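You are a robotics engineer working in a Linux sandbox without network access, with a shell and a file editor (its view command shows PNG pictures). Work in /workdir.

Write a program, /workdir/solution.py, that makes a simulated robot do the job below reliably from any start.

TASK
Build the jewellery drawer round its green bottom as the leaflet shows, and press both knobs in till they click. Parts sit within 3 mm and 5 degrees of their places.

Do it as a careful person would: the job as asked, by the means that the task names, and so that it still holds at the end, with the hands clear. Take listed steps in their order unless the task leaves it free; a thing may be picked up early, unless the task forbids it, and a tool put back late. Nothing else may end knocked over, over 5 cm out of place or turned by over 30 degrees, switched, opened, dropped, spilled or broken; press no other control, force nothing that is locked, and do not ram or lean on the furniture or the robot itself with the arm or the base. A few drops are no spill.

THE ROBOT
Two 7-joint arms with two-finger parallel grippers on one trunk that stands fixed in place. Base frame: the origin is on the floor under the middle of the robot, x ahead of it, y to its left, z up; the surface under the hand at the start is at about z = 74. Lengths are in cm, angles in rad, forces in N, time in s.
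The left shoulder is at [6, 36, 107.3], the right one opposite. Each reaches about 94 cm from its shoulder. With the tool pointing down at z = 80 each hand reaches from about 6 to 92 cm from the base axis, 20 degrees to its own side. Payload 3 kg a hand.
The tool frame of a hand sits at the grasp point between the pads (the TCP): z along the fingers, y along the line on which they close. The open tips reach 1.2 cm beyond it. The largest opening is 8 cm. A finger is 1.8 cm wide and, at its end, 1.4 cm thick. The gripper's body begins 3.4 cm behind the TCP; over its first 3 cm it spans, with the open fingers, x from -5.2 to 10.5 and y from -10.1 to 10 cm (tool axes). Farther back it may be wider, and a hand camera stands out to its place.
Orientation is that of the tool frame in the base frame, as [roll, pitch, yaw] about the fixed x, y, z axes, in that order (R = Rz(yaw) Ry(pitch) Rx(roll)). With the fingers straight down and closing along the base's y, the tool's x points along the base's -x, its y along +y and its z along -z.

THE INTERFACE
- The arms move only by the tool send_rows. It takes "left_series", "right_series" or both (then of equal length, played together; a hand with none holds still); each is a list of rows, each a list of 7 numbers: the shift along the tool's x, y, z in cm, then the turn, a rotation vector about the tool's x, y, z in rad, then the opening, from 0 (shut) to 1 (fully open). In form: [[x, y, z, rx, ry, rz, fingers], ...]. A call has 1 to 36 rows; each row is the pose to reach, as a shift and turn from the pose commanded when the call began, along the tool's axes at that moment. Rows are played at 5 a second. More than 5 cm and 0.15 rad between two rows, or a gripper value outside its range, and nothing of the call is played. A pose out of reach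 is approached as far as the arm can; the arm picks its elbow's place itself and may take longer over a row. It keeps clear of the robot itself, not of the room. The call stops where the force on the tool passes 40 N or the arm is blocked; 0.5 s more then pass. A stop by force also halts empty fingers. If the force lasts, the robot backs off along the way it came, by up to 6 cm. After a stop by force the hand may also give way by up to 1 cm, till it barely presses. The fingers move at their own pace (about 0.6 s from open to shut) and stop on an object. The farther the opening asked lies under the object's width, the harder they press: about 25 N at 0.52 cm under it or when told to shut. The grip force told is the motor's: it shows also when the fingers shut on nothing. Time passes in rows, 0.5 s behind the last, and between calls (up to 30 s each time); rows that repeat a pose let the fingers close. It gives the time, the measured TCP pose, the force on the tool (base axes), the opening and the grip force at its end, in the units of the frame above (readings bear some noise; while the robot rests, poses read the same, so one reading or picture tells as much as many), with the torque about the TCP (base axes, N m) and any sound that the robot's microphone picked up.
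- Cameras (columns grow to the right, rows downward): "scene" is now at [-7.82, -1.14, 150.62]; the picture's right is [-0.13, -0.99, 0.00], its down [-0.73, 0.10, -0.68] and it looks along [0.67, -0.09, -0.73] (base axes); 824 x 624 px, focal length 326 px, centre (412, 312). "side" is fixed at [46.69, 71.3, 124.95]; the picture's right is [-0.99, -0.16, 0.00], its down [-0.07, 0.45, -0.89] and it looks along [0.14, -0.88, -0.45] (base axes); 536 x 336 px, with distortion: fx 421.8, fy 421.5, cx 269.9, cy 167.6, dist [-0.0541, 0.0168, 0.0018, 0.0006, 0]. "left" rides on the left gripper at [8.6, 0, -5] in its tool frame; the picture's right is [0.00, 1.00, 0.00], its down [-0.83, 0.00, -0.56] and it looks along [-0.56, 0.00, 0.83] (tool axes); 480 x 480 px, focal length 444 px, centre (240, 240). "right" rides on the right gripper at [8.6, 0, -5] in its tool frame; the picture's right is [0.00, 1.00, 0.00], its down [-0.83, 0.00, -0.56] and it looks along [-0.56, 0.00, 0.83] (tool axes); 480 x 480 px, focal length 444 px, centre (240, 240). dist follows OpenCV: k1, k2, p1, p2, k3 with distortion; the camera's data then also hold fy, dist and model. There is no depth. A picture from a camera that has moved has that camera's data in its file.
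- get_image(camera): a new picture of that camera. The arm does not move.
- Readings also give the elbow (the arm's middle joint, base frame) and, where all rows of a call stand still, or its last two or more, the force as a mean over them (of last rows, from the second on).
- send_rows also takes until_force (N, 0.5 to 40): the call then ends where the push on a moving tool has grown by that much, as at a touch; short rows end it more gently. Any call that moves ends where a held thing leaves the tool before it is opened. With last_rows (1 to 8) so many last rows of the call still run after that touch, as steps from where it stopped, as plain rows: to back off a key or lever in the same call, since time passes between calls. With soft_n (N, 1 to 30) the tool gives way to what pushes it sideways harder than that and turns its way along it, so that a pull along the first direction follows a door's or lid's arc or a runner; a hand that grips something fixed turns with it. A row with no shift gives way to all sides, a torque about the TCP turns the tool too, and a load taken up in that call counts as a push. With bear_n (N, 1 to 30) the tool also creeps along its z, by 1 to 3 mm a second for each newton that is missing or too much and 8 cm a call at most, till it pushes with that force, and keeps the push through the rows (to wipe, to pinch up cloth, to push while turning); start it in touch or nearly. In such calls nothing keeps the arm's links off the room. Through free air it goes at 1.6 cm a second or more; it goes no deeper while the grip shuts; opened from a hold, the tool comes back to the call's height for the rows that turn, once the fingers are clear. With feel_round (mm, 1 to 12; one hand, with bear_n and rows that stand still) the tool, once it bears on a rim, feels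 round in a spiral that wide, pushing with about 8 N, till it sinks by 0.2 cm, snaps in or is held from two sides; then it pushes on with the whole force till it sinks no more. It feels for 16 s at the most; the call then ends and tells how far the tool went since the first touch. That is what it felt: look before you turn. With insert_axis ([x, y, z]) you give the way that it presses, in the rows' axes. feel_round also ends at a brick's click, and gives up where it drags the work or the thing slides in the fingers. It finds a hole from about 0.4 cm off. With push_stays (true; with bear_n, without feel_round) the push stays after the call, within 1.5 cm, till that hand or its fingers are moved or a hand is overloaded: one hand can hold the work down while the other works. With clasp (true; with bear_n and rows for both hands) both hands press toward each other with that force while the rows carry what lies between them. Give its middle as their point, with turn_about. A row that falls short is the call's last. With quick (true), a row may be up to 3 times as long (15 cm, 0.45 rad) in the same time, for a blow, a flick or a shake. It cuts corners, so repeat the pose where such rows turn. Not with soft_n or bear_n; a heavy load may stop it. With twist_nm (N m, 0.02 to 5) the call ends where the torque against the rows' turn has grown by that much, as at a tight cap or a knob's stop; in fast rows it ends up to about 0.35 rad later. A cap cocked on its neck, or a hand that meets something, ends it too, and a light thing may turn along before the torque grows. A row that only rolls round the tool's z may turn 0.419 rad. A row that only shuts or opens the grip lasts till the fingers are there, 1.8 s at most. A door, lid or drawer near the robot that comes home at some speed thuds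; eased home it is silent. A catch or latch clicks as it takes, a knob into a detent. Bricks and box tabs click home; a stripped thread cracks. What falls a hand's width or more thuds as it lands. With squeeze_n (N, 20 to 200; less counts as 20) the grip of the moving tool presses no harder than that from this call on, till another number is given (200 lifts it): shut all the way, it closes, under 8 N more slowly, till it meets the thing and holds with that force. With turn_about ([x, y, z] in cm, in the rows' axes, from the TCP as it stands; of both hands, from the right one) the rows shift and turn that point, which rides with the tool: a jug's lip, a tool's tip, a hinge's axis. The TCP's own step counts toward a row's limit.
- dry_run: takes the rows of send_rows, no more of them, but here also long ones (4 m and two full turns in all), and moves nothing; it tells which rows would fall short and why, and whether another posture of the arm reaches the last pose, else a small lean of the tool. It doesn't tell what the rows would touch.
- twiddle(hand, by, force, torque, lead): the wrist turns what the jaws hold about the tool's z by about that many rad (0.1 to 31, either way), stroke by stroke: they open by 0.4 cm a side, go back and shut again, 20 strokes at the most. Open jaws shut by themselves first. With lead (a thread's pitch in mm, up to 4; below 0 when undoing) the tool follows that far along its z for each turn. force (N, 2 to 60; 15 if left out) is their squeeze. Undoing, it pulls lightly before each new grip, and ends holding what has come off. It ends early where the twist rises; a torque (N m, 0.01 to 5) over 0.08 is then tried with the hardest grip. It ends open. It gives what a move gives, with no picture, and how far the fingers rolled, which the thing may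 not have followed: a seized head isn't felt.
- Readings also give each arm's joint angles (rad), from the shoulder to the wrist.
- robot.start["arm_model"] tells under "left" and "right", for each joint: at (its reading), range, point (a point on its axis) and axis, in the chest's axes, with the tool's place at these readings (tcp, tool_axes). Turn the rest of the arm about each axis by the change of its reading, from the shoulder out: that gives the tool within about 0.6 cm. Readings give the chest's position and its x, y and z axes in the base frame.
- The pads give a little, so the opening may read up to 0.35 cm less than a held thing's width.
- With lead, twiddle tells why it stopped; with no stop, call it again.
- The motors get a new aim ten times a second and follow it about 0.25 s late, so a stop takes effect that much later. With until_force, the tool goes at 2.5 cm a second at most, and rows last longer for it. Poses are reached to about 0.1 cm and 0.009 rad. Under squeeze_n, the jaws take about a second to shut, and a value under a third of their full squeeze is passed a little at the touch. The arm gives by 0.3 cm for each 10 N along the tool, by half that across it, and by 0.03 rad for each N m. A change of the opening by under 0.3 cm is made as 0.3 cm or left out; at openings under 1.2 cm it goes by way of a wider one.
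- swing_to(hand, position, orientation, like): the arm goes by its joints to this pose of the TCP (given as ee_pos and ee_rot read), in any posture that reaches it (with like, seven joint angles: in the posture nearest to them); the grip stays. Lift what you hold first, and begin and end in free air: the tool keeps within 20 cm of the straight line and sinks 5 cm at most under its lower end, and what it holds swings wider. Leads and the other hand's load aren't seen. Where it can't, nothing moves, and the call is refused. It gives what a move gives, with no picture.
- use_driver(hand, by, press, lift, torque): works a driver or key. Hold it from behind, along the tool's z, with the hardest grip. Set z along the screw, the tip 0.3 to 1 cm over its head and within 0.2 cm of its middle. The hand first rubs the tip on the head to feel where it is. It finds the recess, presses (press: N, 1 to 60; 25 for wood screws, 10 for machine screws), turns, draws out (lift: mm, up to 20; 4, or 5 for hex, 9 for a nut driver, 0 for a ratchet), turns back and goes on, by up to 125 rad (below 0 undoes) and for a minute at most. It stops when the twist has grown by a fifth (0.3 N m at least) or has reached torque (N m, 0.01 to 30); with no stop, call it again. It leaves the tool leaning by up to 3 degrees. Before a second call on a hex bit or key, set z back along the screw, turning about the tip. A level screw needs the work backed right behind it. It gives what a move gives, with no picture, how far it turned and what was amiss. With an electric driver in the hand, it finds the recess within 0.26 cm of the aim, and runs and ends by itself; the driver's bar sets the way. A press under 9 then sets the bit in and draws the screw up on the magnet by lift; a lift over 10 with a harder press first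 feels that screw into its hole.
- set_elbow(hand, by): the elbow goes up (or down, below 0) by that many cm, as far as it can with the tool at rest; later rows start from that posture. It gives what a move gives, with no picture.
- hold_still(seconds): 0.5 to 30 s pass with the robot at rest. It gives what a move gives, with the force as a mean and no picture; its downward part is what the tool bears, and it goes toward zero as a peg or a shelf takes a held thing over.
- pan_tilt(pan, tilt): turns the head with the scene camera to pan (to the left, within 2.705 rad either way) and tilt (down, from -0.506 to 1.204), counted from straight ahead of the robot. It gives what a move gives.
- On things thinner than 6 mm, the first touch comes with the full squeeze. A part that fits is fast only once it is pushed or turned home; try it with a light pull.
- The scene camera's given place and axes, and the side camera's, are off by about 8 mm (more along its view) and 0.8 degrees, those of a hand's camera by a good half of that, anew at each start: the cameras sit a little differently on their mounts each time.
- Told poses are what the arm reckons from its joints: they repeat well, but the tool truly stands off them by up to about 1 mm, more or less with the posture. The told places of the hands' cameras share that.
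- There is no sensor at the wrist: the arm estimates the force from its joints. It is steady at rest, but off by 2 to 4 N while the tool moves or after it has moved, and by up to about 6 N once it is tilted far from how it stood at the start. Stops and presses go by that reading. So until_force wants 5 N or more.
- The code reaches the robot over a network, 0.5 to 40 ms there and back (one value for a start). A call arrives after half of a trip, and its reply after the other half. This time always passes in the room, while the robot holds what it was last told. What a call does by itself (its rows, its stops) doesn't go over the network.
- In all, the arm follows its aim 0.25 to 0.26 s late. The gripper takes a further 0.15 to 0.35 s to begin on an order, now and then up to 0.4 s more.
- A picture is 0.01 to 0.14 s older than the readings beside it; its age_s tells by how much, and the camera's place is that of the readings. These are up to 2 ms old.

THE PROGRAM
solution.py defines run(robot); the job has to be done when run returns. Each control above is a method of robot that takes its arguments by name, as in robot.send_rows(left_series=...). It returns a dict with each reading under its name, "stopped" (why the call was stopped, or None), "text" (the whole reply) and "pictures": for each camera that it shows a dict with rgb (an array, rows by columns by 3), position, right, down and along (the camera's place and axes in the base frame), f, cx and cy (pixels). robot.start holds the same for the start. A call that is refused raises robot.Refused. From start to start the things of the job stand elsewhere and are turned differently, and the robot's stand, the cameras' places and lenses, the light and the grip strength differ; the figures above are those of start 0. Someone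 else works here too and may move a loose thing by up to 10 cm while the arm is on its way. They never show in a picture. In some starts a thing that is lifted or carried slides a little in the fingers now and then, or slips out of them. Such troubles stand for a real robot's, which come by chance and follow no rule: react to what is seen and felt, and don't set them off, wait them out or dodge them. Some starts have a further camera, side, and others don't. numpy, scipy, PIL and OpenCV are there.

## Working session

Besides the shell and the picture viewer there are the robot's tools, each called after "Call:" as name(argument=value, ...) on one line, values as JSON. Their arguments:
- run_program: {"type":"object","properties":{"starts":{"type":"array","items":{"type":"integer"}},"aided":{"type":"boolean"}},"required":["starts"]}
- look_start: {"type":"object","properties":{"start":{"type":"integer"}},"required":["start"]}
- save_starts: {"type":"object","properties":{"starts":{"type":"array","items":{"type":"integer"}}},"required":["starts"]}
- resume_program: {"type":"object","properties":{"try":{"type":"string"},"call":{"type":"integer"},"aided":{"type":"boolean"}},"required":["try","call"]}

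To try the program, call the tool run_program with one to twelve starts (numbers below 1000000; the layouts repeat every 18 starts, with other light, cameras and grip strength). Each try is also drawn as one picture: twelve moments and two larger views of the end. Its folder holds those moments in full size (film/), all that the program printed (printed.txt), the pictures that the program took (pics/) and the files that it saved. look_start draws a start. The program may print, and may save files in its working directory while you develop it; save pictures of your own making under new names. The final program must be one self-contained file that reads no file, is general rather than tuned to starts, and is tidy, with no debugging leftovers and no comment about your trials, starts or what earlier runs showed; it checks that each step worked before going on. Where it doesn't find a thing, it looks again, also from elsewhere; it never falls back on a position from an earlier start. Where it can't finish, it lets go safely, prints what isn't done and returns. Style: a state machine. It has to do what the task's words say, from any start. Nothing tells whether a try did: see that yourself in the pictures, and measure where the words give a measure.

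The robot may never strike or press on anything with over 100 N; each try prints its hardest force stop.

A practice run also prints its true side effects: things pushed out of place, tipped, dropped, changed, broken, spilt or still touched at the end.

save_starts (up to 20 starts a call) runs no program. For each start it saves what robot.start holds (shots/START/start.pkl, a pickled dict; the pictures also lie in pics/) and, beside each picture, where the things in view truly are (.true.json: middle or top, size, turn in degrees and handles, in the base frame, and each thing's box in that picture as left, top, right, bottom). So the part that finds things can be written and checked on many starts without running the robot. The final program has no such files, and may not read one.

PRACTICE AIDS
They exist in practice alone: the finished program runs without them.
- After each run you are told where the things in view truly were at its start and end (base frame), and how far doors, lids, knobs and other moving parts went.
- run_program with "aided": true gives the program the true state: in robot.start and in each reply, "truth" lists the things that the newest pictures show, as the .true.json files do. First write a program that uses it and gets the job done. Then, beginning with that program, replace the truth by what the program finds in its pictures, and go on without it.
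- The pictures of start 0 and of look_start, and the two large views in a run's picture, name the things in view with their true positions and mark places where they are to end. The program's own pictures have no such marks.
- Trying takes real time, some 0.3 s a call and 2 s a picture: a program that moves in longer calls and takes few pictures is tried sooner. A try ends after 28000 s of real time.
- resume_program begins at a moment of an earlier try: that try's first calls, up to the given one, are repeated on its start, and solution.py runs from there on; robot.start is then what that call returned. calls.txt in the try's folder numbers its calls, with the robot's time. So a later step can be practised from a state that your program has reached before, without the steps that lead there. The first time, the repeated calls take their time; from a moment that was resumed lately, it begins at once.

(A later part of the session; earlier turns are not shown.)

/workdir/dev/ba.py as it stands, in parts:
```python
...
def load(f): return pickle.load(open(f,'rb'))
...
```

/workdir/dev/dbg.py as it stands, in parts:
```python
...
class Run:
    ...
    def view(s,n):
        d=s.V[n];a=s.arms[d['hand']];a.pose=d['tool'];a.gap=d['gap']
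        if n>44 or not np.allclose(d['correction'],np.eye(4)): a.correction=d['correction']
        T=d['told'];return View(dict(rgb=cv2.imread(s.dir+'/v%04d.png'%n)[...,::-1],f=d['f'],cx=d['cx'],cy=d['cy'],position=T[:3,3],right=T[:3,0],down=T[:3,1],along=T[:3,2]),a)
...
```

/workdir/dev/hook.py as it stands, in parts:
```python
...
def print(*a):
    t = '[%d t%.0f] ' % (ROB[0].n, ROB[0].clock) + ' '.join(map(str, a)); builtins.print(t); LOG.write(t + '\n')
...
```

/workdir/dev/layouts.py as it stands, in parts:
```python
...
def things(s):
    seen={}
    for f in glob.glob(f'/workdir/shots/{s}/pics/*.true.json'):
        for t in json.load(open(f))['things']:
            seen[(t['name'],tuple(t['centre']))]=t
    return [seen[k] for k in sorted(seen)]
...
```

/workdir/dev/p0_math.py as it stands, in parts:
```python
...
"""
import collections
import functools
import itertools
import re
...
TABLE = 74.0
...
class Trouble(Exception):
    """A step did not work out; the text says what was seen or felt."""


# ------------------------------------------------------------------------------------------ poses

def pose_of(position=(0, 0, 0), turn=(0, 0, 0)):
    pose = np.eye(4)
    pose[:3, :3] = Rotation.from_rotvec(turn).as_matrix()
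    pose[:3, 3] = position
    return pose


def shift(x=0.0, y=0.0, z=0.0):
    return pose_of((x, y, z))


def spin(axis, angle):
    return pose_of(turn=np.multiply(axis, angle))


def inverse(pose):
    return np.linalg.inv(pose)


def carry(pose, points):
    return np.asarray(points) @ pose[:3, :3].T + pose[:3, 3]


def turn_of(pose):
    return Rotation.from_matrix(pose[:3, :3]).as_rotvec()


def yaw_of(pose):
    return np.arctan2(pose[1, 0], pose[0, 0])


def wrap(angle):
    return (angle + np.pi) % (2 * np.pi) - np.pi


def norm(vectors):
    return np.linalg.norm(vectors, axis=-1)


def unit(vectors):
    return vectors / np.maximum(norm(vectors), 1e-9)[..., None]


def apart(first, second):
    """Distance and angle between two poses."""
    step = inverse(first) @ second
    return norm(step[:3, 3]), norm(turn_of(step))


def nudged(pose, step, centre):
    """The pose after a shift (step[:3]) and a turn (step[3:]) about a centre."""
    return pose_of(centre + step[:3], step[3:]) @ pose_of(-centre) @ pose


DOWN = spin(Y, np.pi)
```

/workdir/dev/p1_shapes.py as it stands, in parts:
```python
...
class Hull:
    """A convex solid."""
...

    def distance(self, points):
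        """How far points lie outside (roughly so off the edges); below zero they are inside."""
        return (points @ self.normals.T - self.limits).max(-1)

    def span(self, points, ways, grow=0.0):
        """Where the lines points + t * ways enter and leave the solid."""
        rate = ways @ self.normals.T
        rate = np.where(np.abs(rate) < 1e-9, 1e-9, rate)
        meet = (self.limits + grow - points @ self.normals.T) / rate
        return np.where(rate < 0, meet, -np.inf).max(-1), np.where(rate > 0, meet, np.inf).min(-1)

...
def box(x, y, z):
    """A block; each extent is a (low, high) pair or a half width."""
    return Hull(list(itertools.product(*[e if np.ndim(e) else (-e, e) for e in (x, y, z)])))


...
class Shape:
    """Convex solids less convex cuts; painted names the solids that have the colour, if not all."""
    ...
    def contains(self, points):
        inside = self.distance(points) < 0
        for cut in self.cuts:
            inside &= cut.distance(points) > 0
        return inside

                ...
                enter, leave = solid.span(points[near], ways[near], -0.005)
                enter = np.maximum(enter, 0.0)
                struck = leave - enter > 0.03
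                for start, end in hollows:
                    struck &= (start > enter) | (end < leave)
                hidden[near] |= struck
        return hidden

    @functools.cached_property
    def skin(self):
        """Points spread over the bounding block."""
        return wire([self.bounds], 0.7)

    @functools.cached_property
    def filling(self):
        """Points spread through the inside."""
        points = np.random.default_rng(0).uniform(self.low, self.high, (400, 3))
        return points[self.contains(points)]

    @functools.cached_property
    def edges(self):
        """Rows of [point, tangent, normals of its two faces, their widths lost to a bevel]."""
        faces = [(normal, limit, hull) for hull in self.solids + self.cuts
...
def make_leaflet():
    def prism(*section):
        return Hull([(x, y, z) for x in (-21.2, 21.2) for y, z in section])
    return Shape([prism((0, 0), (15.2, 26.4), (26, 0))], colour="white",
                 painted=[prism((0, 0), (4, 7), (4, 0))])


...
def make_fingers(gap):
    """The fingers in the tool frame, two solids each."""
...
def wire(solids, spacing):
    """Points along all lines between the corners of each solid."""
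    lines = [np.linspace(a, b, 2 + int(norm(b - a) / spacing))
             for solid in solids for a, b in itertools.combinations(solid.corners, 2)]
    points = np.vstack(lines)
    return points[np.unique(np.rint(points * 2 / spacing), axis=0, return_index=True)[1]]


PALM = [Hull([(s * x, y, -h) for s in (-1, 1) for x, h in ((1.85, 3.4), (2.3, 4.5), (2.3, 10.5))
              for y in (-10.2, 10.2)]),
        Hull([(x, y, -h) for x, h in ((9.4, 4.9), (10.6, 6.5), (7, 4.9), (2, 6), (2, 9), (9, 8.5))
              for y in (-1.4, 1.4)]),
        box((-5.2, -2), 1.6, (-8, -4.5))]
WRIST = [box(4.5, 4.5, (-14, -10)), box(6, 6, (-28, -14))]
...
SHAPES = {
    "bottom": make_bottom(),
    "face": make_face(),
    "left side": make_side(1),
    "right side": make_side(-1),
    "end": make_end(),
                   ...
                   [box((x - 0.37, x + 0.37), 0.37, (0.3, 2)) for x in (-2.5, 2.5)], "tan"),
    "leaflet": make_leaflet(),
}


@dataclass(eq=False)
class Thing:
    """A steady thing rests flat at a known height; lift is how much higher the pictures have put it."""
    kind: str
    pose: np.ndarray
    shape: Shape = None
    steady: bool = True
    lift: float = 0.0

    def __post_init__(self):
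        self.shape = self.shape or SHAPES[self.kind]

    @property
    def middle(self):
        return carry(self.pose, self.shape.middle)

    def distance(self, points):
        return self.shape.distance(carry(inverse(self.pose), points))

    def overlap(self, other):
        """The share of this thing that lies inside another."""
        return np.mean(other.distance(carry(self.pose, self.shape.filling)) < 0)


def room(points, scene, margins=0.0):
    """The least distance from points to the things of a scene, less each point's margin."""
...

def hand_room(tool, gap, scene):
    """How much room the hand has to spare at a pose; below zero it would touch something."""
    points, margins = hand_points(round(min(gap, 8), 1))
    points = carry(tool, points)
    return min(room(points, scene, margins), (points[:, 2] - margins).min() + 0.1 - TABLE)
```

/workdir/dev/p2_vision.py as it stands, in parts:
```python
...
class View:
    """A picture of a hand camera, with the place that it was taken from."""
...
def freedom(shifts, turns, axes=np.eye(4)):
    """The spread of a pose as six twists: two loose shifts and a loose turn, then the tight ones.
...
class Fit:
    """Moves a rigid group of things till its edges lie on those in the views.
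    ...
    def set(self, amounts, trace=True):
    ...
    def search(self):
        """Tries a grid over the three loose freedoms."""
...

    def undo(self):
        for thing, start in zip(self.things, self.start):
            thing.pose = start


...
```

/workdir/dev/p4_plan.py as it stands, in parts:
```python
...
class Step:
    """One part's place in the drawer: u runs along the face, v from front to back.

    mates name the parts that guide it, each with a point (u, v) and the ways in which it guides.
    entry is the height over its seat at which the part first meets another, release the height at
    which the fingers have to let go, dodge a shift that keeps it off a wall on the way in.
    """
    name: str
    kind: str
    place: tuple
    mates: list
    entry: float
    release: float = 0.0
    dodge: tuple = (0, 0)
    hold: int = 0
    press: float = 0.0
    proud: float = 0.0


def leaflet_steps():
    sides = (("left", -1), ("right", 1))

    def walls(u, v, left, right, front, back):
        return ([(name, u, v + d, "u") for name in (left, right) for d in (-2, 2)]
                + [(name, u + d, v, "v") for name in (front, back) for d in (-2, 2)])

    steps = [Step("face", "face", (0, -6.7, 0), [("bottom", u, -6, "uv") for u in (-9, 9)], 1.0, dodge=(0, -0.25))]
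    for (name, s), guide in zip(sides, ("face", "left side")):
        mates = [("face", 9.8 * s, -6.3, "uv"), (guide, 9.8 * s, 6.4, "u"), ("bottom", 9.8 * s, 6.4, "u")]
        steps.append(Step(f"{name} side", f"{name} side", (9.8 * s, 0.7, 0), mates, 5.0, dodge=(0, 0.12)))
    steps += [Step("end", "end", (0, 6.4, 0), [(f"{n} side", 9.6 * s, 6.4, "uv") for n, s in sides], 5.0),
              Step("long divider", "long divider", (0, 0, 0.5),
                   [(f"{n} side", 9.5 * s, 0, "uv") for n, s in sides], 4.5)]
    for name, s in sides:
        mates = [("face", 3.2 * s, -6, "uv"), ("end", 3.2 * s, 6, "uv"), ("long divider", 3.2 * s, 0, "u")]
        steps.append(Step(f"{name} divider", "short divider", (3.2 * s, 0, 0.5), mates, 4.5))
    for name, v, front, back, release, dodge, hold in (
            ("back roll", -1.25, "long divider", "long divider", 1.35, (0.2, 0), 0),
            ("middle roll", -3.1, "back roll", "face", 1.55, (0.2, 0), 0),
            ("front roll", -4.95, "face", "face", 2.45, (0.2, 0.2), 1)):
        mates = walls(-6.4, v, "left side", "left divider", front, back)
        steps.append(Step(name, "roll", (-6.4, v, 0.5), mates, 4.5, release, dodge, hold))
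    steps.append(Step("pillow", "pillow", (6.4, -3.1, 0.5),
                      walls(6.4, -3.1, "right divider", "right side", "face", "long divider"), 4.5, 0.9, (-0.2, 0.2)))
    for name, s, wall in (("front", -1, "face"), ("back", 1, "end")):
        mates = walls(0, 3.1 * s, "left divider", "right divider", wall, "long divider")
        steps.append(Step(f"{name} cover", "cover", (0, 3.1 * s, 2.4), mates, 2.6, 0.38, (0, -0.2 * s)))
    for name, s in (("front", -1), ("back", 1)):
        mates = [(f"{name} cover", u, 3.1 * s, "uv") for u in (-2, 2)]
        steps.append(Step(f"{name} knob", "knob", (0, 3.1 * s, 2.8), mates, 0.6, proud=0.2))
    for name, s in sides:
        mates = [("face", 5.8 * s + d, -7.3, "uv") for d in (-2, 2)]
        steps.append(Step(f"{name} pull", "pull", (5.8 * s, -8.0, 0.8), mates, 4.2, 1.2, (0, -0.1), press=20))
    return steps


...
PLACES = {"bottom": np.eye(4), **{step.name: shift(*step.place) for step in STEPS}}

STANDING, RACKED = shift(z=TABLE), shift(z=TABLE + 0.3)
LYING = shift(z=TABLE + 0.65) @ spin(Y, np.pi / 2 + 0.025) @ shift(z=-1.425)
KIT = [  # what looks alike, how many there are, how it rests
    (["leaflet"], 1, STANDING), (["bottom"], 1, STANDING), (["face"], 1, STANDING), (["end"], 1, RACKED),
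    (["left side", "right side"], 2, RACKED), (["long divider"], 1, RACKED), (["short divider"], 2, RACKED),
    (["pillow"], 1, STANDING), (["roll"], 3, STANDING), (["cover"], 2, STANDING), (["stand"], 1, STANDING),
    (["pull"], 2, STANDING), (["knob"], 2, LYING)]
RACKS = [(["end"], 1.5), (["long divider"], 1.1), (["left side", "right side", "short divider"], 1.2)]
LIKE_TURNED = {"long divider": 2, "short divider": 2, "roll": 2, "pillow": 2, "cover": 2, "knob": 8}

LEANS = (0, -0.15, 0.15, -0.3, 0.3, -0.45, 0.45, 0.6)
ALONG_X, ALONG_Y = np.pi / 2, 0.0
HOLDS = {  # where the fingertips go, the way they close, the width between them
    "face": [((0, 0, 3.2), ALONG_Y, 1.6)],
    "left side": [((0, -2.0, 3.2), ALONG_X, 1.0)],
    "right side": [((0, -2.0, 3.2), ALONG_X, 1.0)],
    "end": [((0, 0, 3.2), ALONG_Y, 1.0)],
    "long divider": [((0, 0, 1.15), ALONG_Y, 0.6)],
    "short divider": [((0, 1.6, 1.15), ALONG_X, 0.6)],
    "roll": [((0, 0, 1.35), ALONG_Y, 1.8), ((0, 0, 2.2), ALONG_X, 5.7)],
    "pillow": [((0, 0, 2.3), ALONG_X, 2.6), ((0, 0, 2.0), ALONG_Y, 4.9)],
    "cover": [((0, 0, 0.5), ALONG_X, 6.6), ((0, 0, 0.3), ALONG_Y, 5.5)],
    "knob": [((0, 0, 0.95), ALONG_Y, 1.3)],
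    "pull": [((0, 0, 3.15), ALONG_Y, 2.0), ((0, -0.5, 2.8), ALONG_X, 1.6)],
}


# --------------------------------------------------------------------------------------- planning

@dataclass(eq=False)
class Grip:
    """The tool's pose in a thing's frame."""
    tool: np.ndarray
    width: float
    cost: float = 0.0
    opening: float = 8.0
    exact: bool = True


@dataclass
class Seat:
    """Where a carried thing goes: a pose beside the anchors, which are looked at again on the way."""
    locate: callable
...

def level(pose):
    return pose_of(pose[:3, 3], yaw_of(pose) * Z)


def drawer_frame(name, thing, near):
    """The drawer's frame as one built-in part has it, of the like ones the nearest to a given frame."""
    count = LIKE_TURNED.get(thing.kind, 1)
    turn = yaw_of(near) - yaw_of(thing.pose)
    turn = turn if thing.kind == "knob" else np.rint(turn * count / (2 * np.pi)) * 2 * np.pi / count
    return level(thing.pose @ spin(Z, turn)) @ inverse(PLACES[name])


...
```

```bash
cd /workdir; python3 - <<'E'
import re
p=open('dev/p0_math.py').read()
p=p.replace('''    """A step did not work out; the text says what was seen or felt."""
''','''    """A step did not work out; the text says what was seen or felt."""


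class Lost(Trouble):
    """A thing is no longer where it is taken to be."""

    def __init__(self, thing, what):
        super().__init__(f"the {thing.kind} {what}")
        self.thing = thing
''').replace("import collections\n","import collections\nimport enum\n")
open('dev/p0_math.py','w').write(p)

p=open('dev/p1_shapes.py').read()
p=p.replace('''    """A steady thing rests flat at a known height; lift is how much higher the pictures have put it."""''','''    """A steady thing rests flat at a known height; failures are the (arm, grip) pairs that did not work."""''')
p=p.replace('''    lift: float = 0.0
''','''    failures: list = field(default_factory=list)
''')
p=p.replace('''    @functools.cached_property
    def edges(self):''','''    @functools.cached_property
    def centroid(self):
        points = np.random.default_rng(0).uniform(self.low, self.high, (20000, 3))
        return points[self.contains(points)].mean(0)

    @functools.cached_property
    def edges(self):''')
p=p.replace('''    def distance(self, points):
        return self.shape.distance(carry(inverse(self.pose), points))
''','''    @property
    def skin(self):
        return carry(self.pose, self.shape.skin)

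    @property
    def corners(self):
        return carry(self.pose, self.shape.corners)

    def distance(self, points):
        return self.shape.distance(carry(inverse(self.pose), points))
''')
p=p.replace('''def hand_room(tool, gap, scene):''','''def surface(points, scene):
    """The height of the table or of what stands on it, under each of the points."""
    heights = np.full(len(points), TABLE)
    for thing in scene:
        local = carry(inverse(thing.pose), points * [1, 1, 0])
        for solid in thing.shape.solids:
            enter, leave = solid.span(local, thing.pose[2, :3])
            heights = np.where(leave > enter, np.maximum(heights, leave), heights)
    return heights


def hand_room(tool, gap, scene):''')
open('dev/p1_shapes.py','w').write(p)

p=open('dev/p2_vision.py').read()
p=p.replace('''    def undo(self):''','''    def ground(self):
        """Puts the things back at the height that they are known to have."""
        for thing in self.things:
            thing.pose = shift(z=-self.step[2]) @ thing.pose
        return self

    def undo(self):''')
open('dev/p2_vision.py','w').write(p)
E
cat > dev/p3_arm.py <<'E'

# ------------------------------------------------------------------------------------------- arms

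class Load:
    """A thing in the fingers. pose is its pose in the tool frame; seen is the same as pictures have it."""

    def __init__(self, thing, grip, view, scene):
        self.thing, self.grip, self.origin, self.width = thing, grip, thing.pose, view.arm.gap
        self.size = thing.shape.size.max()
        off = inverse(view.tool) @ thing.pose @ grip.tool
        thing.pose = view.tool @ pose_of(off[:3, 3] * [1, 0, 1], turn_of(off) * Y) @ inverse(grip.tool)
        fit = Fit([thing], [view], freedom((0.08, 0.04, 0.05), (0.002, 0.003, 0.002), view.tool), scene)
        if thing.steady and grip.square:
            fit.ground()
        self.pose = self.first = self.seen = inverse(view.tool) @ thing.pose
        for _ in range(2):
            self.seen, fit = self.measure(view, scene, self.seen, 0.08, 0.08, 0.1 / self.size)
        self.support = fit.support

    def measure(self, view, scene, start, sideways, down, swing):
        """Fits the thing with the freedom that it has between the pads."""
        probe = Thing(self.thing.kind, view.tool @ start)
        spread = freedom((sideways, 0.015, down), (0.002, swing, 0.002), view.tool)
        fit = Fit([probe], [view], spread, [other for other in scene if other is not self.thing])
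        return inverse(view.tool) @ probe.pose, fit

    def watch(self, view, scene):
        """Follows the thing if it has slid or swung in the fingers; tells whether it has."""
        still = self.measure(view, scene, self.seen, 0.02, 0.02, 0.003)[1]
        options = [self.measure(view, scene, self.seen, *spread)
                   for spread in ((0.1, 0.3, 0.15 / self.size), (0.15, 0.15, 0.06), (0.4, 0.4, 0.05))]
        if max(fit.support for _, fit in options) < 0.6 * self.support:
            options += [self.measure(view, scene, spin(Y, swing) @ self.seen, 0.25, 0.25, 0.05)
                        for swing in (-0.6, -0.4, -0.2, 0.2, 0.4, 0.6)]
        seen, fit = max(options, key=lambda option: option[1].support)
        gain = fit.support - still.support
        if gain < 0.12 and (gain < 0 or fit.weakest - still.weakest < 0.22):
            return False
        slide = norm(carry(seen, self.thing.shape.corners) - carry(self.seen, self.thing.shape.corners)).max()
        print(f"the {self.thing.kind} has moved {slide:.2f} cm in the fingers")
        self.pose, self.seen = seen @ inverse(self.seen) @ self.pose, seen
        return True


class Arm:
    """One arm with its gripper and its camera."""

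    FLANGE, WRIST_OFFSET, SPAN = 20.68, 8.8, 71.9
    ROLL_RANGE = 2.65

    def __init__(self, robot, name):
        self.robot, self.name = robot, name
        self.side = 1 if name == "left" else -1
        self.shoulder = np.array([6.0, 36.0 * self.side, 107.3])
        self.rest = shift(52, 50 * self.side, 106) @ DOWN
        self.clicks, self.load = 0, None
        self.read(robot.start)
        self.aim, self.opening = self.pose, min(self.gap, 8.0)
        self.mount = inverse(self.pose) @ told_pose(robot.start["pictures"][name])
        self.correction = np.eye(4)
        self.mat = np.log([87, 116, 117])

    def read(self, reply):
        turn = Rotation.from_euler("xyz", reply[self.name + "_ee_rot"]).as_rotvec()
        self.pose = pose_of(reply[self.name + "_ee_pos"], turn)
        self.gap = reply[self.name + "_finger_gap"]
        self.stop = reply.get("stopped")
        self.clicks += bool(re.search("heard:.*(snap|click)", reply.get("text", "")))

    def look(self):
        return View(self.robot.get_image(camera=self.name)["pictures"][self.name], self)

    def hand(self):
        """The hand as an obstacle."""
        return Thing("hand", self.pose, Shape(make_fingers(self.gap) + PALM + WRIST))

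    def aiming(self, target, distance, yaw=0.0, slant=0.0):
        """The tool pose at which the camera looks at a point, slanting ahead from straight down."""
        camera = (pose_of(target) @ spin(Z, yaw) @ spin(Y, np.pi - slant) @ spin(Z, np.pi / 2)
                  @ shift(z=-distance))
        return camera @ inverse(self.mount)

    def bearings(self, pose):
        """The tool's turn about the vertical, unwound to suit the wrist; its lean; the wrist's roll."""
        rotation = Rotation.from_matrix((pose @ DOWN)[:3, :3])
        _, _, z, w = rotation.as_quat()
        wrist = carry(pose, [0, 0, -self.FLANGE]) - self.shoulder
        middle = np.arctan2(wrist[1], wrist[0]) - self.side * np.pi / 4
        roll = wrap(2 * np.arctan2(z, w) - middle)
        lean = (Rotation.from_rotvec(-(middle + roll) * Z) * rotation).as_rotvec()
        return middle + roll, lean, roll

    def slack(self, pose):
        """How far within the arm's reach a pose lies; below zero it is out of reach."""
        wrist = carry(inverse(pose), self.shoulder) + [0, 0, self.FLANGE]
        stretch = np.hypot(norm(wrist[:2]) - self.WRIST_OFFSET, wrist[2])
        roll = self.bearings(pose)[2]
        return min(self.SPAN - 1.2 - stretch, stretch - 26, 20 * (self.ROLL_RANGE - abs(roll)))

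    def between(self, start, goal, stride=4.0, turn=0.12):
        """Evenly spaced poses after start up to goal."""
        (yaw0, lean0, _), (yaw1, lean1, _) = self.bearings(start), self.bearings(goal)
        if apart(start, goal)[1] < 0.3:
            yaw1 = yaw0 + wrap(yaw1 - yaw0)
        way = goal[:3, 3] - start[:3, 3]
        angle = np.hypot(yaw1 - yaw0, norm(lean1 - lean0))
        count = int(np.ceil(max(norm(way) / stride, angle / turn, 1) - 1e-6))
        return [pose_of(start[:3, 3] + t * way, (yaw0 + t * (yaw1 - yaw0)) * Z)
                @ pose_of(turn=lean0 + t * (lean1 - lean0)) @ DOWN
                for t in np.arange(1, count + 1) / count]

    def rows(self, poses):
        """The rows that lead through poses, with the turns kept continuous past half a turn."""
        rows, last = [], np.zeros(3)
        for step in inverse(self.aim) @ poses:
            turn = turn_of(step)
            last = min(turn, turn - 2 * np.pi * unit(turn), key=lambda option: norm(option - last))
            rows.append([*step[:3, 3], *last, self.opening / 8])
        return {self.name + "_series": np.array(rows).tolist()}

    def reaches(self, other, *goals):
        """Whether the robot's dry run gets to the goals in turn, once the other arm is out of the way."""
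        away = [other.aim] if other.load else other.between(other.aim, other.rest, 25, 0.6)
        poses, keys = [self.aim] * len(away), set()
        for goal in goals:
            poses += self.between(poses[-1], goal, 25, 0.6)
            keys.add(len(poses))
        try:
            reply = self.robot.dry_run(**self.rows(poses), **other.rows(away + away[-1:] * (len(poses) - len(away))))
        except self.robot.Refused:
            return True
        short = re.search(self.name + r" hand would fall short: row ([\d, ]+)", reply["text"])
        return not short or not keys & set(map(int, re.findall(r"\d+", short[1])))

    def play(self, poses, **options):
        """Runs through the poses; tells whether the arm got to the last without a stop."""
        for first in range(0, len(poses), 36):
            chunk = poses[first:first + 36]
            reply = self.robot.send_rows(**self.rows(chunk), **options)
            self.read(reply)
            short = "out of reach" in reply["text"]
            self.aim = self.pose if self.stop or short else chunk[-1]
            if self.load and self.gap < 0.5 * self.load.width:
                load, self.load = self.load, None
                load.thing.pose = self.pose @ load.pose
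                raise Lost(load.thing, "has slipped out of the fingers")
            distance, angle = apart(self.pose, chunk[-1])
            if self.stop or (short and (distance > 0.3 or angle > 0.03)):
                return False
        return True

    def move(self, *goals, stride=4.0, dwell=1, **options):
        poses, start = [], self.aim
        for goal in goals:
            poses += self.between(start, goal, stride, min(0.12, 0.05 * stride + 0.01))
            start = goal
        return self.play(poses + [start] * dwell, **options)

    def go(self, *goals, **options):
        """A move through free air, which must not be cut short."""
        if not self.move(*goals, **options):
            raise Trouble(f"the {self.name} arm did not get there: {self.stop or 'out of reach'}")

    def feel(self, goal, force=7, stride=0.2):
        """A slow move that ends at a touch; tells whether there was one."""
        return not self.move(goal, stride=stride, until_force=force)

    def trim(self):
        """Lets the next move make up for half of the present error, other than in height."""
        error = self.pose @ inverse(self.aim)
        step = np.r_[(self.pose[:3, 3] - self.aim[:3, 3]) * [1, 1, 0], turn_of(error)]
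        self.aim = nudged(self.aim, 0.55 * step, self.aim[:3, 3])

    def settle(self, goal, points, within=0.045):
        """Goes to a pose and corrects till the points (tool frame) are level with their places."""
        self.go(goal, stride=0.6)
        for _ in range(4):
            if norm((carry(self.pose, points) - carry(goal, points))[:, :2]).max() < within:
                break
            self.trim()
            self.go(goal)

    def grip(self, opening, **options):
        self.load, self.opening = None, float(np.clip(opening, 0, 8))
        self.play([self.aim] * 6, **options)


def told_pose(picture):
    axes = np.array([picture["right"], picture["down"], picture["along"]]).T
    return pose_of(picture["position"], Rotation.from_matrix(axes).as_rotvec())
E
head -c 300 dev/p4_plan.py; tail -c 200 dev/p2_vision.py
```

```text
# ------------------------------------------------------------------------------------ the leaflet

@dataclass
class Step:
    """One part's place in the drawer: u runs along the face, v from front to back.

    mates name the parts that guide it, each with a point (u, v) and the ways in which it gue.size.max() / 40), np.cross(Z, unit(length)) * 0.2]
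        fits.append(Fit([thing], views, spread, scene))
    best = max(fits, key=lambda fit: fit.support)
    return best.things[0], best.support
```

```bash
cd /workdir; python3 - <<'E'
old=open('tmp/old015/p4_plan.py').read()
head=old[:old.index('STANDING, RACKED =')]
open('dev/p4_plan.py','w').write('\n'+head.replace('''    which the fingers have to let go, dodge a shift that keeps it off a wall on the way in.
''','''    which the fingers have to let go, dodge a shift that keeps it off a wall on the way in, and
    outward the way that takes it off the bottom's rim. hold picks one of the kind's grips.
''').replace('''    press: float = 0.0
    proud: float = 0.0
''','''    outward: tuple = (0, 0)
''').replace('''    steps = [Step("face", "face", (0, -6.7, 0), [("bottom", u, -6, "uv") for u in (-9, 9)], 1.0, dodge=(0, -0.25))]
''','''    mates = [("bottom", u, -6, "uv") for u in (-9, 9)]
    steps = [Step("face", "face", (0, -6.7, 0), mates, 1.0, dodge=(0, -0.25), outward=(0, -1))]
''').replace('''mates, 5.0, dodge=(0, 0.12)))
    steps += [Step("end", "end", (0, 6.4, 0), [(f"{n} side", 9.6 * s, 6.4, "uv") for n, s in sides], 5.0),
              Step("long divider", "long divider", (0, 0, 0.5),
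                   [(f"{n} side", 9.5 * s, 0, "uv") for n, s in sides], 4.5)]
''','''mates, 5.0,
                          dodge=(0, 0.12), outward=(s, 0)))
    mates = [(f"{name} side", 9.6 * s, 6.4, "uv") for name, s in sides]
    steps.append(Step("end", "end", (0, 6.4, 0), mates, 5.0, outward=(0, 1)))
    mates = [(f"{name} side", 9.5 * s, 0, "uv") for name, s in sides]
    steps.append(Step("long divider", "long divider", (0, 0, 0.5), mates, 4.5))
''').replace("mates, 0.6, proud=0.2))","mates, 0.6))").replace("(0, -0.1), press=20))","(0, -0.1)))").replace('''    steps.append(Step("pillow", "pillow", (6.4, -3.1, 0.5),
                      walls(6.4, -3.1, "right divider", "right side", "face", "long divider"), 4.5, 0.9, (-0.2, 0.2)))
''','''    mates = walls(6.4, -3.1, "right divider", "right side", "face", "long divider")
    steps.append(Step("pillow", "pillow", (6.4, -3.1, 0.5), mates, 4.5, 0.9, (-0.2, 0.2)))
''')+'''KIT = [  # what looks alike, how many there are, how it rests
    (["leaflet"], 1, STANDING), (["bottom"], 1, STANDING), (["face"], 1, STANDING), (["end"], 1, RACKED),
    (["left side", "right side"], 2, RACKED), (["long divider"], 1, RACKED), (["short divider"], 2, RACKED),
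    (["pillow"], 1, STANDING), (["roll"], 3, STANDING), (["cover"], 2, STANDING), (["stand"], 1, STANDING),
    (["pull"], 2, STANDING), (["knob"], 2, LYING)]
RACKS = [(["end"], 1.5), (["long divider"], 1.1), (["left side", "right side", "short divider"], 1.2)]
DRAWER = Shape([box(10.3, (-6, 8), (0, 5)), box(11.3, (-7.5, -5.9), (0, 5)), box(6.6, (-9, -7), (0, 5))])
DRAWER_POINTS = wire(DRAWER.solids, 0.7)


def rack_under(things, height):
    """The rack in which some things stand side by side."""
    frame = level(things[0].pose)
    frame[2, 3] = TABLE
    corners = carry(inverse(frame), np.vstack([thing.corners for thing in things]))
    (x0, y0, _), (x1, y1, _) = corners.min(0) - 0.9, corners.max(0) + 0.9
    return Thing("rack", frame, Shape([box((x0, x1), (y0, y1), (0, height))]))


def drawer_frame(name, thing, near):
    """The drawer's frame as one built-in part has it, of the like ones the nearest to a given frame."""
    count = LIKE_TURNED.get(thing.kind, 1)
    turn = yaw_of(near) - yaw_of(thing.pose)
    turn = turn if thing.kind == "knob" else np.rint(turn * count / (2 * np.pi)) * 2 * np.pi / count
    return level(thing.pose @ spin(Z, turn)) @ inverse(PLACES[name])


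def guided_pose(step, built):
    """The pose at which a part best meets its mates as they now stand."""
    frame = built["bottom"].pose
    rows, offsets = list(0.01 * np.eye(3)), [0.0] * 3
    for name, u, v, ways in step.mates:
        moved = carry(inverse(frame) @ drawer_frame(name, built[name], frame), [u, v, 0]) - [u, v, 0]
        for axis, row in enumerate(([1, 0, -v], [0, 1, u])):
            if "uv"[axis] in ways:
                rows.append(row)
                offsets.append(moved[axis])
    du, dv, turn = np.linalg.lstsq(np.array(rows), np.array(offsets), rcond=None)[0]
    return level(frame) @ shift(du, dv) @ spin(Z, turn) @ PLACES[step.name]


# ------------------------------------------------------------------------------------------ grips

LEANS = (0, -0.15, 0.15, -0.3, 0.3, -0.45, 0.45, 0.6)
ALONG_X, ALONG_Y = -np.pi / 2, 0.0
HOLDS = {  # where the fingertips go, the way they close, the width between them
    "face": [((0, 0, 3.2), ALONG_Y, 1.6)],
    "left side": [((0, -2.0, 3.2), ALONG_X, 1.0)],
    "right side": [((0, -2.0, 3.2), ALONG_X, 1.0)],
    "end": [((0, 0, 3.2), ALONG_Y, 1.0)],
    "long divider": [((0, 0, 1.15), ALONG_Y, 0.6)],
    "short divider": [((0, 1.6, 1.15), ALONG_X, 0.6)],
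    "roll": [((0, 0, 1.35), ALONG_Y, 1.8), ((0, 0, 2.2), ALONG_X, 5.7)],
    "pillow": [((0, 0, 2.3), ALONG_X, 2.6)],
    "cover": [((0, 0, 0.5), ALONG_X, 6.6)],
    "knob": [((0, 0, 0.95), ALONG_Y, 1.3)],
    "pull": [((0, 0, 3.15), ALONG_Y, 2.0)],
}
PAD = np.mgrid[-0.7:0.71:0.14, 0:1, -0.5:1.11:0.1].reshape(3, -1).T


@dataclass(eq=False)
class Grip:
    """The tool's pose in a thing's frame. Fingers that come with a skew turn the thing as they shut."""
    tool: np.ndarray
    width: float
    cost: float = 0.0
    skew: np.ndarray = None
    opening: float = 8.0

    @property
    def square(self):
        return self.skew is None

    def on(self, thing):
        """The tool's pose as the fingers begin to shut."""
        return thing.pose @ (self.tool if self.square else self.tool @ self.skew)


def upright_grips(kind, hold):
    """The grips with which a part goes into the drawer: from above, straight or leaning."""
    tips, across, width = HOLDS[kind][hold]
    count = LIKE_TURNED.get(kind, 1)
    turns = [(2 * np.pi * k / count, 0) for k in range(count)] + [(0, np.pi)] * (count == 1)
    for (turn, flip), lean in itertools.product(turns, LEANS):
        tool = (spin(Z, turn) @ pose_of(tips + 0.6 * abs(np.sin(lean)) * Z) @ spin(Z, across + flip)
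                @ spin(Y, lean) @ DOWN @ shift(z=-1.2))
        tail_hidden = kind.endswith("side") and tool[1, 0] > 0
        yield Grip(tool, width, 4 * abs(lean) + 1.5 * tail_hidden)


def knob_grips(leans):
    """Grips across the head of a lying knob; a lean above zero lifts the camera's side."""
    for lean in leans:
        tool = spin(Z, 0.0 if lean >= 0 else np.pi) @ spin(Y, lean) @ DOWN
        tips = carry(tool, [(x, 0, z) for x in (-1, 1) for x, z in ((0.65 * x, 1.15), (0.9 * x, 0.85))])
        tool = shift(-0.825 - tips[:, 0].min(), 0, TABLE + 0.13 - tips[:, 2].min()) @ tool
        yield Grip(inverse(LYING) @ tool, 1.3)


def pinch(shape, tool):
    """The grip that the pads get on a shape near a tool pose, or None if they would not hold it."""
    enter, leave = np.array([solid.span(carry(tool, PAD), tool[:3, 1]) for solid in shape.solids]).transpose(1, 0, 2)
    near, far = np.where(leave > enter, enter, np.inf).min(0), np.where(leave > enter, leave, -np.inf).max(0)
    touching = np.sum((near < near.min() + 0.1) & (far > far.max() - 0.1))
    if touching < 8 or not 0.4 < far.max() - near.min() < 7:
        return None
    return Grip(tool @ shift(y=(far.max() + near.min()) / 2), far.max() - near.min(), 20 / touching)


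def square_grips(thing):
    """Grips from above across a thing's axes, however it lies: deep or shallow, straight or leaning."""
    shape, up = thing.shape, thing.pose[2, :3]
    axes = [unit(np.cross(up, Z)), Z] if thing.kind == "knob" and abs(up[2]) < 0.9 else [X, Y, Z]
    for across in (sign * axis for axis in axes for sign in (1, -1) if abs(axis @ up) < 0.7):
        down = unit((up @ across) * across - up)
        frame = pose_of(shape.centroid)
        frame[:3, :3] = np.c_[np.cross(across, down), across, down]
        corners = carry(inverse(frame), shape.corners)
        half, top, foot = abs(corners[:, 0]).max(), corners[:, 2].min(), corners[:, 2].max()
        offsets = np.r_[0, half - 1, 1 - half] if half > 1.7 else [0]
        offsets = np.r_[offsets, [x for x in (-7, -4.6, -2.5, 2.5, 4.6, 7) if abs(x) < half - 1.5]]
        deep = min(foot - 0.15, top + 2.0)
        depths = [deep, top + 0.8] if deep > top + 1.3 else [deep]
        for x, depth, lean in itertools.product(offsets, depths, (0, -0.25, 0.25, -0.5, 0.5, -0.7, 0.7, -0.82, 0.82)):
            grip = pinch(shape, frame @ shift(x, 0, depth - 0.6 * abs(np.sin(lean))) @ spin(Y, lean) @ shift(z=-1.2))
            if grip:
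                grip.cost += 3 * abs(lean) + 0.3 * abs(x) + (depth < deep)
                yield grip, np.arctan2(half - abs(x) - 0.4, grip.width / 2)


def any_grips(thing):
    """All grips that will do for laying a thing aside, also such as meet it askew; the plainest first."""
    grips = []
    for grip, leeway in square_grips(thing):
        tool = thing.pose @ grip.tool
        turns = [turn for turn in (-0.5, -0.25, 0.25, 0.5) if abs(turn) < leeway and thing.shape.size.max() < 10]
        slope = np.arcsin(tool[2, 1]) * np.sign(-tool[2, 2])
        tips = {-0.2, -0.1, 0, 0.1, 0.2} if abs(slope) < 0.1 else {0, slope / 2, slope}
        for turn, tip in itertools.product([0] + turns, tips):
            step = np.r_[abs(tip) * grip.width / 2 * Z, turn * Z + tip * unit(tool[:3, 0] * [1, 1, 0])]
            skew = inverse(tool) @ nudged(tool, step, carry(tool, [0, 0, 1.2])) if turn or tip else None
            grips.append(replace(grip, cost=grip.cost + 16 * abs(turn) + 25 * abs(tip), skew=skew))
    return sorted(grips, key=lambda grip: grip.cost)


def free_opening(thing, grip, scene):
    """The best opening with which the hand gets to a grip and up again, or None."""
    tool = grip.on(thing)
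    way = [tool, tool @ shift(z=-2), tool @ shift(z=-4.5), tool @ shift(z=-9), shift(z=2.5) @ tool]
    for margin in (0.7, 0.45, 0.27) if grip.square else (1.2, 0.7):
        opening = min(grip.width + 2 * margin, 8)
        if (all(hand_room(pose, opening, scene) >= 0 for pose in way)
                and hand_room(tool, opening - 0.3, [thing]) >= 0):
            return opening
    return None


# --------------------------------------------------------------------------------------- planning

@dataclass
class Seat:
    """Where a carried thing goes. If it has anchors, they are looked at again on the way there.

    rests is how the thing turns once it is let go; an offer is a place in the air, for the other hand.
    """
    locate: callable
    anchors: list = ()
    entry: float = 2.0
    release: float = 0.0
    dodge: tuple = (0, 0, 0)
    step: Step = None
    rests: np.ndarray = field(default_factory=lambda: np.eye(4))
    cost: float = 0.0
    offer: bool = False


@dataclass
class Move:
    thing: Thing
    arm: Arm
    grip: Grip
    seat: Seat
    attempt: int = 0
    views: list = None


def plan_moves(thing, grips, seats, arms, scene):
    """The ways to take a thing to one of the seats, the best first; the first arm is preferred."""
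    places = [(seat, shift(z=seat.release) @ seat.locate()) for seat in seats]
    options = []
    for arm, grip in itertools.product(arms, list(grips)):
        pick = grip.on(thing)
        first = min(arm.slack(pick), arm.slack(pick @ shift(z=-9)))
        cost = grip.cost + 0.15 * max(3 - first, 0) + 0.2 * (arm is not arms[0]) + failure_cost(thing, arm, grip)
        for seat, place in places if first > 0 else ():
            second = arm.slack(place @ grip.tool)
            if second > 0:
                swing = abs(arm.bearings(pick)[0] - arm.bearings(place @ grip.tool)[0])
                options.append((cost + seat.cost + 0.2 * max(4 - second, 0) + 0.1 * swing, arm, grip, seat, place))
    openings = {}
    for _, arm, grip, seat, place in sorted(options, key=lambda option: option[0]):
        if grip not in openings:
            openings[grip] = grip.opening if arm.load else free_opening(thing, grip, scene)
        if openings[grip] and all(hand_room(shift(z=up) @ place @ grip.tool, grip.width, scene) >= -0.12
                                  for up in (0, 2)):
            yield Move(thing, arm, replace(grip, opening=openings[grip]), seat)


def failure_cost(thing, arm, grip):
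    """What speaks against a grip because ones like it have failed."""
    return sum(1 + (arm is other) for other, failed in thing.failures
               if np.dot(apart(grip.tool, failed.tool), (1, 2)) < 0.8)


def landings(thing, grip, stance):
    """Poses on the table from which a gripped thing comes to rest in a stance, by how far they are askew."""
    tool = stance @ grip.tool
    axis = np.cross(tool[:3, 2], -Z)
    limit = 0.7 * tipping(thing.shape, stance, unit(np.cross(axis, Z))) if norm(axis) > 0.1 else 0.0
    for askew in np.arange(0, min(limit, 0.55) + 1e-6, 0.06):
        pose = on_table(thing.shape, spin(unit(axis), askew) @ stance)
        if hand_room(pose @ grip.tool, grip.width + 0.5, []) >= -0.03:
            yield askew, pose


def free_spots(near, mat, scene, arms):
    """Spots on the mat with room round them and in easy reach, each with a cost; the best first."""
    spots = np.mgrid[36:84:3.0, -48:48:3.0, TABLE:TABLE + 1].reshape(3, -1).T
    spare = np.min([thing.distance(spots + 0.3 * Z) for thing in scene], axis=0)
    nearest = np.min([norm(spots[:, :2] - arm.shoulder[:2]) for arm in arms], axis=0)
    costs = 0.15 * norm(spots - near) - np.minimum(spare, 8) + 0.5 * np.maximum(abs(nearest - 54) - 10, 0)
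    costs[(mat.distance(spots) > -3.5) | (spare < 3)] = np.inf
    return [(costs[k], spots[k]) for k in costs.argsort()[:40] if costs[k] < np.inf]


def swept(start, goal):
    """Points along the rim of the bottom on its way from one pose to another."""
    turn, way = wrap(yaw_of(goal) - yaw_of(start)), goal[:3, 3] - start[:3, 3]
    skin = SHAPES["bottom"].skin
    return np.vstack([carry(nudged(start, t * np.r_[way, turn * Z], start[:3, 3]), skin[::2])
                      for t in np.linspace(0, 1, 3 + int(norm(way) / 3 + abs(turn) * 5))])


def off_site(pose, site):
    """How far the points of the bottom lie from their places at a site, as a mean."""
    return np.hypot(norm(site[:2, 3] - pose[:2, 3]), GYRATION * wrap(yaw_of(site) - yaw_of(pose)))


def in_the_way(things, start, site):
    """The things that lie on the bottom, on its way to a site or too near to the drawer there."""
    way, drawer, bottom = swept(start, site), Thing("drawer", site, DRAWER), Thing("bottom", shift(z=0.4) @ start)
    found = []
    for thing in things:
        margin = 2.4 if thing.corners[:, 2].max() > TABLE + 3 else 0.8
        if ((off_site(start, site) > 0.7 and room(way, [thing]) < 0.5) or room(thing.skin, [bottom]) < 0
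                or (thing.kind != "face" and room(thing.skin, [drawer]) < margin)):
            found.append(thing)
    return found


def plan_site(bottom, loose, fixed, arms):
    """Where to build: near the bottom, in reach of both hands, with room for them all round."""
    leaflet = next(thing for thing in fixed if thing.kind == "leaflet")
    start = bottom.pose
    askew = wrap(-np.pi / 2 - yaw_of(start))
    turns = {0.0, askew, *np.linspace(0, askew, 1 + int(abs(askew) / 0.2))}
    hands = [shift(0, 6.4, 4.4) @ DOWN] + [shift(u, -1, 4.4) @ spin(Z, np.pi / 2) @ DOWN for u in (-9.8, 9.8)]
    options = []
    for dx, dy, turn in itertools.product(np.arange(-18, 11), np.arange(-18, 22), turns):
        site = nudged(start, np.r_[dx, dy, 0, turn * Z], start[:3, 3])
        cost = (np.hypot(dx, dy) + 8 * abs(turn)) * 0.3 + 1.5 * bool(dx or dy or turn)
        cost += 12 * max(abs(askew - turn) - 0.3, 0)
        for arm in arms:
            far = norm(carry(site, [(u, v, 0) for u in (-8, 8) for v in (-3, 2)])[:, :2] - arm.shoulder[:2]).max()
            cost += 0.4 * max(far - 76, 0) + 0.8 * max(far - 80, 0)
        options.append((cost, site))
    best, least, snug = None, np.inf, min(room(bottom.skin, fixed), 0.3) - 0.05
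    for cost, site in sorted(options, key=lambda option: option[0]):
        if cost > least:
            break
        if (room(carry(site, DRAWER_POINTS), fixed) > 1.2 and room(swept(start, site), fixed) > snug
                and min(hand_room(site @ hand, 2, [leaflet]) for hand in hands) > 1.2):
            cost += sum(6 if thing.kind == "face" else 2.5 for thing in in_the_way(loose, start, site))
            if cost < least:
                best, least = site, cost
    if best is None:
        raise Trouble("there is no room to build the drawer")
    return best


def plan_strokes(bottom, site, scene):
    """Strokes that draw the bottom toward a site, the best first: a point on it, its way, the new pose."""
    options = []
    for u, v, most in itertools.product((-7, 0, 7), (-3.5, 0, 3.5), (1, 2, 4, 10)):
        spot, pose = np.array([u, v, 0.5]), bottom.pose
        way = (carry(site, spot) - carry(pose, spot)) * [1, 1, 0]
        way = unit(way) * min(norm(way), most)
        for _ in range(4):
            lever = pose[:3, :2] @ spot[:2]
            turn = np.cross(lever, way / 4) / (lever @ lever + GYRATION ** 2)
            pose = nudged(pose, np.r_[way / 4, turn], carry(pose, spot))
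        if apart(pose, bottom.pose)[1] < 0.35:
            options.append((off_site(pose, site), carry(bottom.pose, spot), way, pose))
    snug = min(room(bottom.skin, scene), 0.3) - 0.05
    for rest, point, way, pose in sorted(options, key=lambda option: option[0]):
        if rest < off_site(bottom.pose, site) - 0.05 and room(swept(bottom.pose, pose), scene) > snug:
            yield point, way, pose


def plan_touch(points, opening, way, heading, arms, scene):
    """An arm and a tool pose that put the fingertips on one of the points and take them some way on, or None."""
    options = []
    for arm, point, turn, lean in itertools.product(arms, points, np.arange(12) * np.pi / 6, (0, -0.2, -0.4, 0.3)):
        tool = pose_of(point + 0.65 * abs(lean) * Z) @ spin(Z, heading + turn) @ spin(Y, lean) @ DOWN @ shift(z=-1.2)
        if min(arm.slack(tool), arm.slack(pose_of(way) @ tool)) > 0.5:
            swing = abs(arm.bearings(tool)[0] - arm.bearings(arm.aim)[0])
            options.append((0.2 * swing + 8 * abs(lean) + 3 * norm(point - points[0]) + (arm is not arms[0]), arm, tool))
    for _, arm, tool in sorted(options, key=lambda option: option[0]):
        if all(hand_room(pose_of(np.multiply(way, t) + 0.2 * Z) @ tool, opening, scene) >= 0 for t in (0, 0.5, 1)):
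            return arm, tool
    return None


def plan_route(arm, goal, scene):
    """Waypoints to a goal: up, over everything and down."""
    start, hang = arm.aim, 3.0
    if arm.load:
        load = carry(arm.load.pose, arm.load.thing.shape.skin)
        hang = max(1.5, *(pose[2, 3] - carry(pose, load)[:, 2].min() for pose in (start, goal)))
    best, most = None, -np.inf
    for extra, back in ((0, 0), (0, 6), (5, 0), (5, 12), (14, 8), (24, 0)):
        height = TABLE + 6.8 + hang + extra
        ends = [shift(z=max(height - pose[2, 3], 0)) @ pose for pose in (start, goal)]
        route = [ends[0], *[shift(x=-back) @ end for end in ends if back], ends[1], goal]
        poses = [pose for a, b in zip(route[:-2], route[1:-1]) for pose in arm.between(a, b, 3, 0.2)]
        spare = min(min(hand_room(pose, arm.opening, scene), arm.slack(pose) + 1.8,
                        room(carry(pose, load), scene) if arm.load else 4) for pose in poses)
        if spare > most:
            best, most = route, spare
        if spare > 0.8:
            break
    if most < -0.3:
        raise Trouble(f"the {arm.name} hand finds no free way")
    return best


def vantages(arm, other, target, distance, scene):
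    """Poses from which the hand's camera sees a point steeply from above, well apart from each other."""
    heading = arm.bearings(arm.aim)[0]
    options, eyes = [], []
    for turn, slant in itertools.product(np.arange(-5, 6) * np.pi / 6, (0.05, 0.2, 0.35, 0.5, 0.65, 0.8)):
        pose = arm.aiming(target, distance, heading + turn, slant)
        if arm.slack(pose) > 1:
            options.append((slant + 0.2 * abs(arm.bearings(pose)[0] - heading), pose))
    for _, pose in sorted(options, key=lambda option: option[0]):
        eye = (pose @ arm.mount)[:2, 3]
        if (all(abs(eye - earlier).min() > 0.2 * distance for earlier in eyes)
                and hand_room(pose, 8, scene) > 1.5 and arm.reaches(other, pose)):
            eyes.append(eye)
            yield pose
''')

p=open('dev/p0_math.py').read()
p=p.replace('''DOWN = spin(Y, np.pi)
''','''def level(pose):
    return pose_of(pose[:3, 3], yaw_of(pose) * Z)


def mean_pose(poses):
    poses = np.array(poses)
    return pose_of(poses[:, :3, 3].mean(0), Rotation.from_matrix(poses[:, :3, :3]).mean().as_rotvec())


DOWN = spin(Y, np.pi)
''')
open('dev/p0_math.py','w').write(p)

p=open('dev/p1_shapes.py').read()
p=p.replace('''    "leaflet": make_leaflet(),
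}
''','''    "leaflet": make_leaflet(),
}
LIKE_TURNED = {"bottom": 2, "long divider": 2, "short divider": 2, "roll": 2, "pillow": 2, "cover": 2, "knob": 8}
GYRATION = 6.2  # the mean radius at which the bottom rubs on the mat
STANDING, RACKED = shift(z=TABLE), shift(z=TABLE + 0.3)
LYING = shift(z=TABLE + 0.65) @ spin(Y, np.pi / 2 + 0.025) @ shift(z=-1.425)
''')
p=p.replace('''    @property
    def skin(self):
        return carry(self.pose, self.shape.skin)
''','''    @property
    def upright(self):
        return self.pose[2, 2] > 0.95

    @property
    def skin(self):
        return carry(self.pose, self.shape.skin)
''')
p+='''

def on_table(shape, pose):
    """The pose lowered till the shape meets the table, with its centroid over the origin."""
    x, y, _ = carry(pose, shape.centroid)
    return shift(-x, -y, TABLE - carry(pose, shape.corners)[:, 2].min()) @ pose


def tipping(shape, stance, way):
    """How far a shape on the table can be tilted toward a side and still fall back."""
    corners = carry(stance, shape.corners) - carry(stance, shape.centroid)
    foot = corners[corners[:, 2] < corners[:, 2].min() + 0.04]
    return np.arctan2((foot @ way).max(), -foot[:, 2].min())


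@functools.lru_cache(maxsize=None)
def stances(kind):
    """The ways in which a kind of thing can come to rest on the table, the most upright first."""
    shape = SHAPES[kind]
    if kind in ("knob", "bottom"):
        return [LYING, on_table(shape, DOWN)] if kind == "knob" else [STANDING]
    found = [on_table(shape, STANDING)]
    sides = [spin(Z, angle)[:3, 0] for angle in np.arange(8) * np.pi / 4]
    for normal in sorted(Hull(shape.corners).normals, key=lambda normal: normal[2]):
        axis = np.cross(normal, -Z)
        stance = on_table(shape, spin(unit(axis) if norm(axis) > 1e-3 else X, np.arccos(np.clip(-normal[2], -1, 1))))
        alike = [stance[2, :3] * [sign, sign, 1] for sign in (1, -1)[:LIKE_TURNED.get(kind, 1)]]
        if (min(tipping(shape, stance, side) for side in sides) > (0.3 if normal[2] > 0.9 else 0.11)
                and max(up @ other[2, :3] for up in alike for other in found) < 0.99):
            found.append(stance)
    return found
'''
open('dev/p1_shapes.py','w').write(p)
E
mv dev/p5_job.py tmp/p5_prev.py
cat > tmp/t8.py <<'E'
exec(open('/workdir/dev/off.py').read())
for k in HOLDS:
    print(k,[ (tuple(s[2,:3].round(2)), round(min(tipping(SHAPES[k],s,spin(Z,a)[:3,0]) for a in np.arange(8)*np.pi/4),2)) for s in stances(k)])
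    for s in stances(k):
        t=time.time();g=any_grips(Thing(k,s));print('   ',len(g),sorted({round(x.width,1) for x in g}),'%.2fs'%(time.time()-t))
E
export OMP_NUM_THREADS=1 OPENBLAS_NUM_THREADS=1; python3 tmp/t8.py | sed 's/np.float64//g'
```

```text
face [(((0.0), (0.0), (1.0)), (0.3)), (((0.0), (1.0), (0.0)), (1.27)), (((0.0), (-1.0), (0.0)), (1.25)), (((0.0), (0.0), (-1.0)), (0.3))]
    1620 [(1.6)] 0.10s
    1620 [(5.0)] 0.11s
    1620 [(5.0)] 0.11s
    1620 [(1.6)] 0.10s
left side [(((0.0), (0.0), (1.0)), (0.18)), (((1.0), (0.0), (0.0)), (1.38)), (((-1.0), (0.0), (0.0)), (1.36))]
    1260 [(1.0)] 0.10s
    630 [(5.0)] 0.05s
    630 [(5.0)] 0.05s
right side [(((0.0), (0.0), (1.0)), (0.18)), (((1.0), (0.0), (0.0)), (1.36)), (((-1.0), (0.0), (0.0)), (1.38))]
    1260 [(1.0)] 0.10s
    630 [(5.0)] 0.06s
    630 [(5.0)] 0.06s
end [(((0.0), (0.0), (1.0)), (0.18)), (((0.0), (1.0), (0.0)), (1.36)), (((0.0), (-1.0), (0.0)), (1.38))]
    1620 [(1.0)] 0.14s
    810 [(5.0)] 0.08s
    810 [(5.0)] 0.08s
long divider [(((0.0), (0.0), (1.0)), (0.24)), (((0.0), (1.0), (0.0)), (1.33))]
    1620 [(0.6)] 0.11s
    810 [(2.5)] 0.05s
short divider [(((0.0), (0.0), (1.0)), (0.23)), (((1.0), (0.0), (0.0)), (1.33))]
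    1260 [(0.6)] 0.08s
    630 [(2.5)] 0.04s
roll [(((0.0), (0.0), (1.0)), (0.62)), (((1.0), (0.0), (0.0)), (0.3)), (((0.0), (1.0), (0.0)), (0.55))]
    2880 [(1.7), (1.8), (5.7)] 0.14s
    1440 [(1.8), (2.7)] 0.07s
    2520 [(2.7), (5.7)] 0.13s
pillow [(((0.0), (0.0), (1.0)), (1.07)), (((0.0), (0.99), (-0.12)), (0.51)), (((0.87), (0.0), (-0.5)), (0.44)), (((0.0), (0.0), (-1.0)), (0.34))]
    2960 [(2.4), (2.5), (2.6), (4.3), (4.8), (4.9)] 0.17s
    1560 [(2.4), (2.6), (3.3), (3.6), (5.7)] 0.11s
    886 [(3.5), (5.5)] 0.08s
    2520 [(5.5), (5.7)] 0.15s
cover [(((0.0), (0.0), (1.0)), (1.38)), (((0.0), (1.0), (0.04)), (0.14)), (((0.0), (0.0), (-1.0)), (1.4))]
    1260 [(5.5), (6.6)] 0.08s
    2860 [(1.0), (6.6)] 0.15s
    980 [(5.5), (6.6)] 0.06s
knob [(((-1.0), (0.0), (-0.02)), (0.19)), (((-0.0), (0.0), (-1.0)), (0.76))]
    720 [(1.3), (1.9)] 0.04s
    740 [(0.6), (1.3)] 0.05s
pull [(((0.0), (0.0), (1.0)), (0.36)), (((0.96), (-0.29), (0.03)), (0.15)), (((-0.96), (-0.29), (0.03)), (0.15)), (((0.89), (0.45), (0.0)), (0.61)), (((0.0), (1.0), (0.0)), (0.63)), (((0.0), (-1.0), (0.0)), (0.34)), (((-0.89), (0.45), (0.0)), (0.62)), (((0.0), (0.0), (-1.0)), (0.36))]
    1290 [(1.6), (2.0)] 0.07s
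    2070 [(2.0), (4.2)] 0.11s
    2070 [(2.0), (4.2)] 0.12s
    2160 [(2.0), (4.2)] 0.11s
    2780 [(0.8), (0.9), (1.6), (4.2)] 0.14s
    2880 [(1.6), (4.2)] 0.14s
    2160 [(2.0), (4.2)] 0.12s
    1290 [(1.6), (2.0)] 0.07s
```

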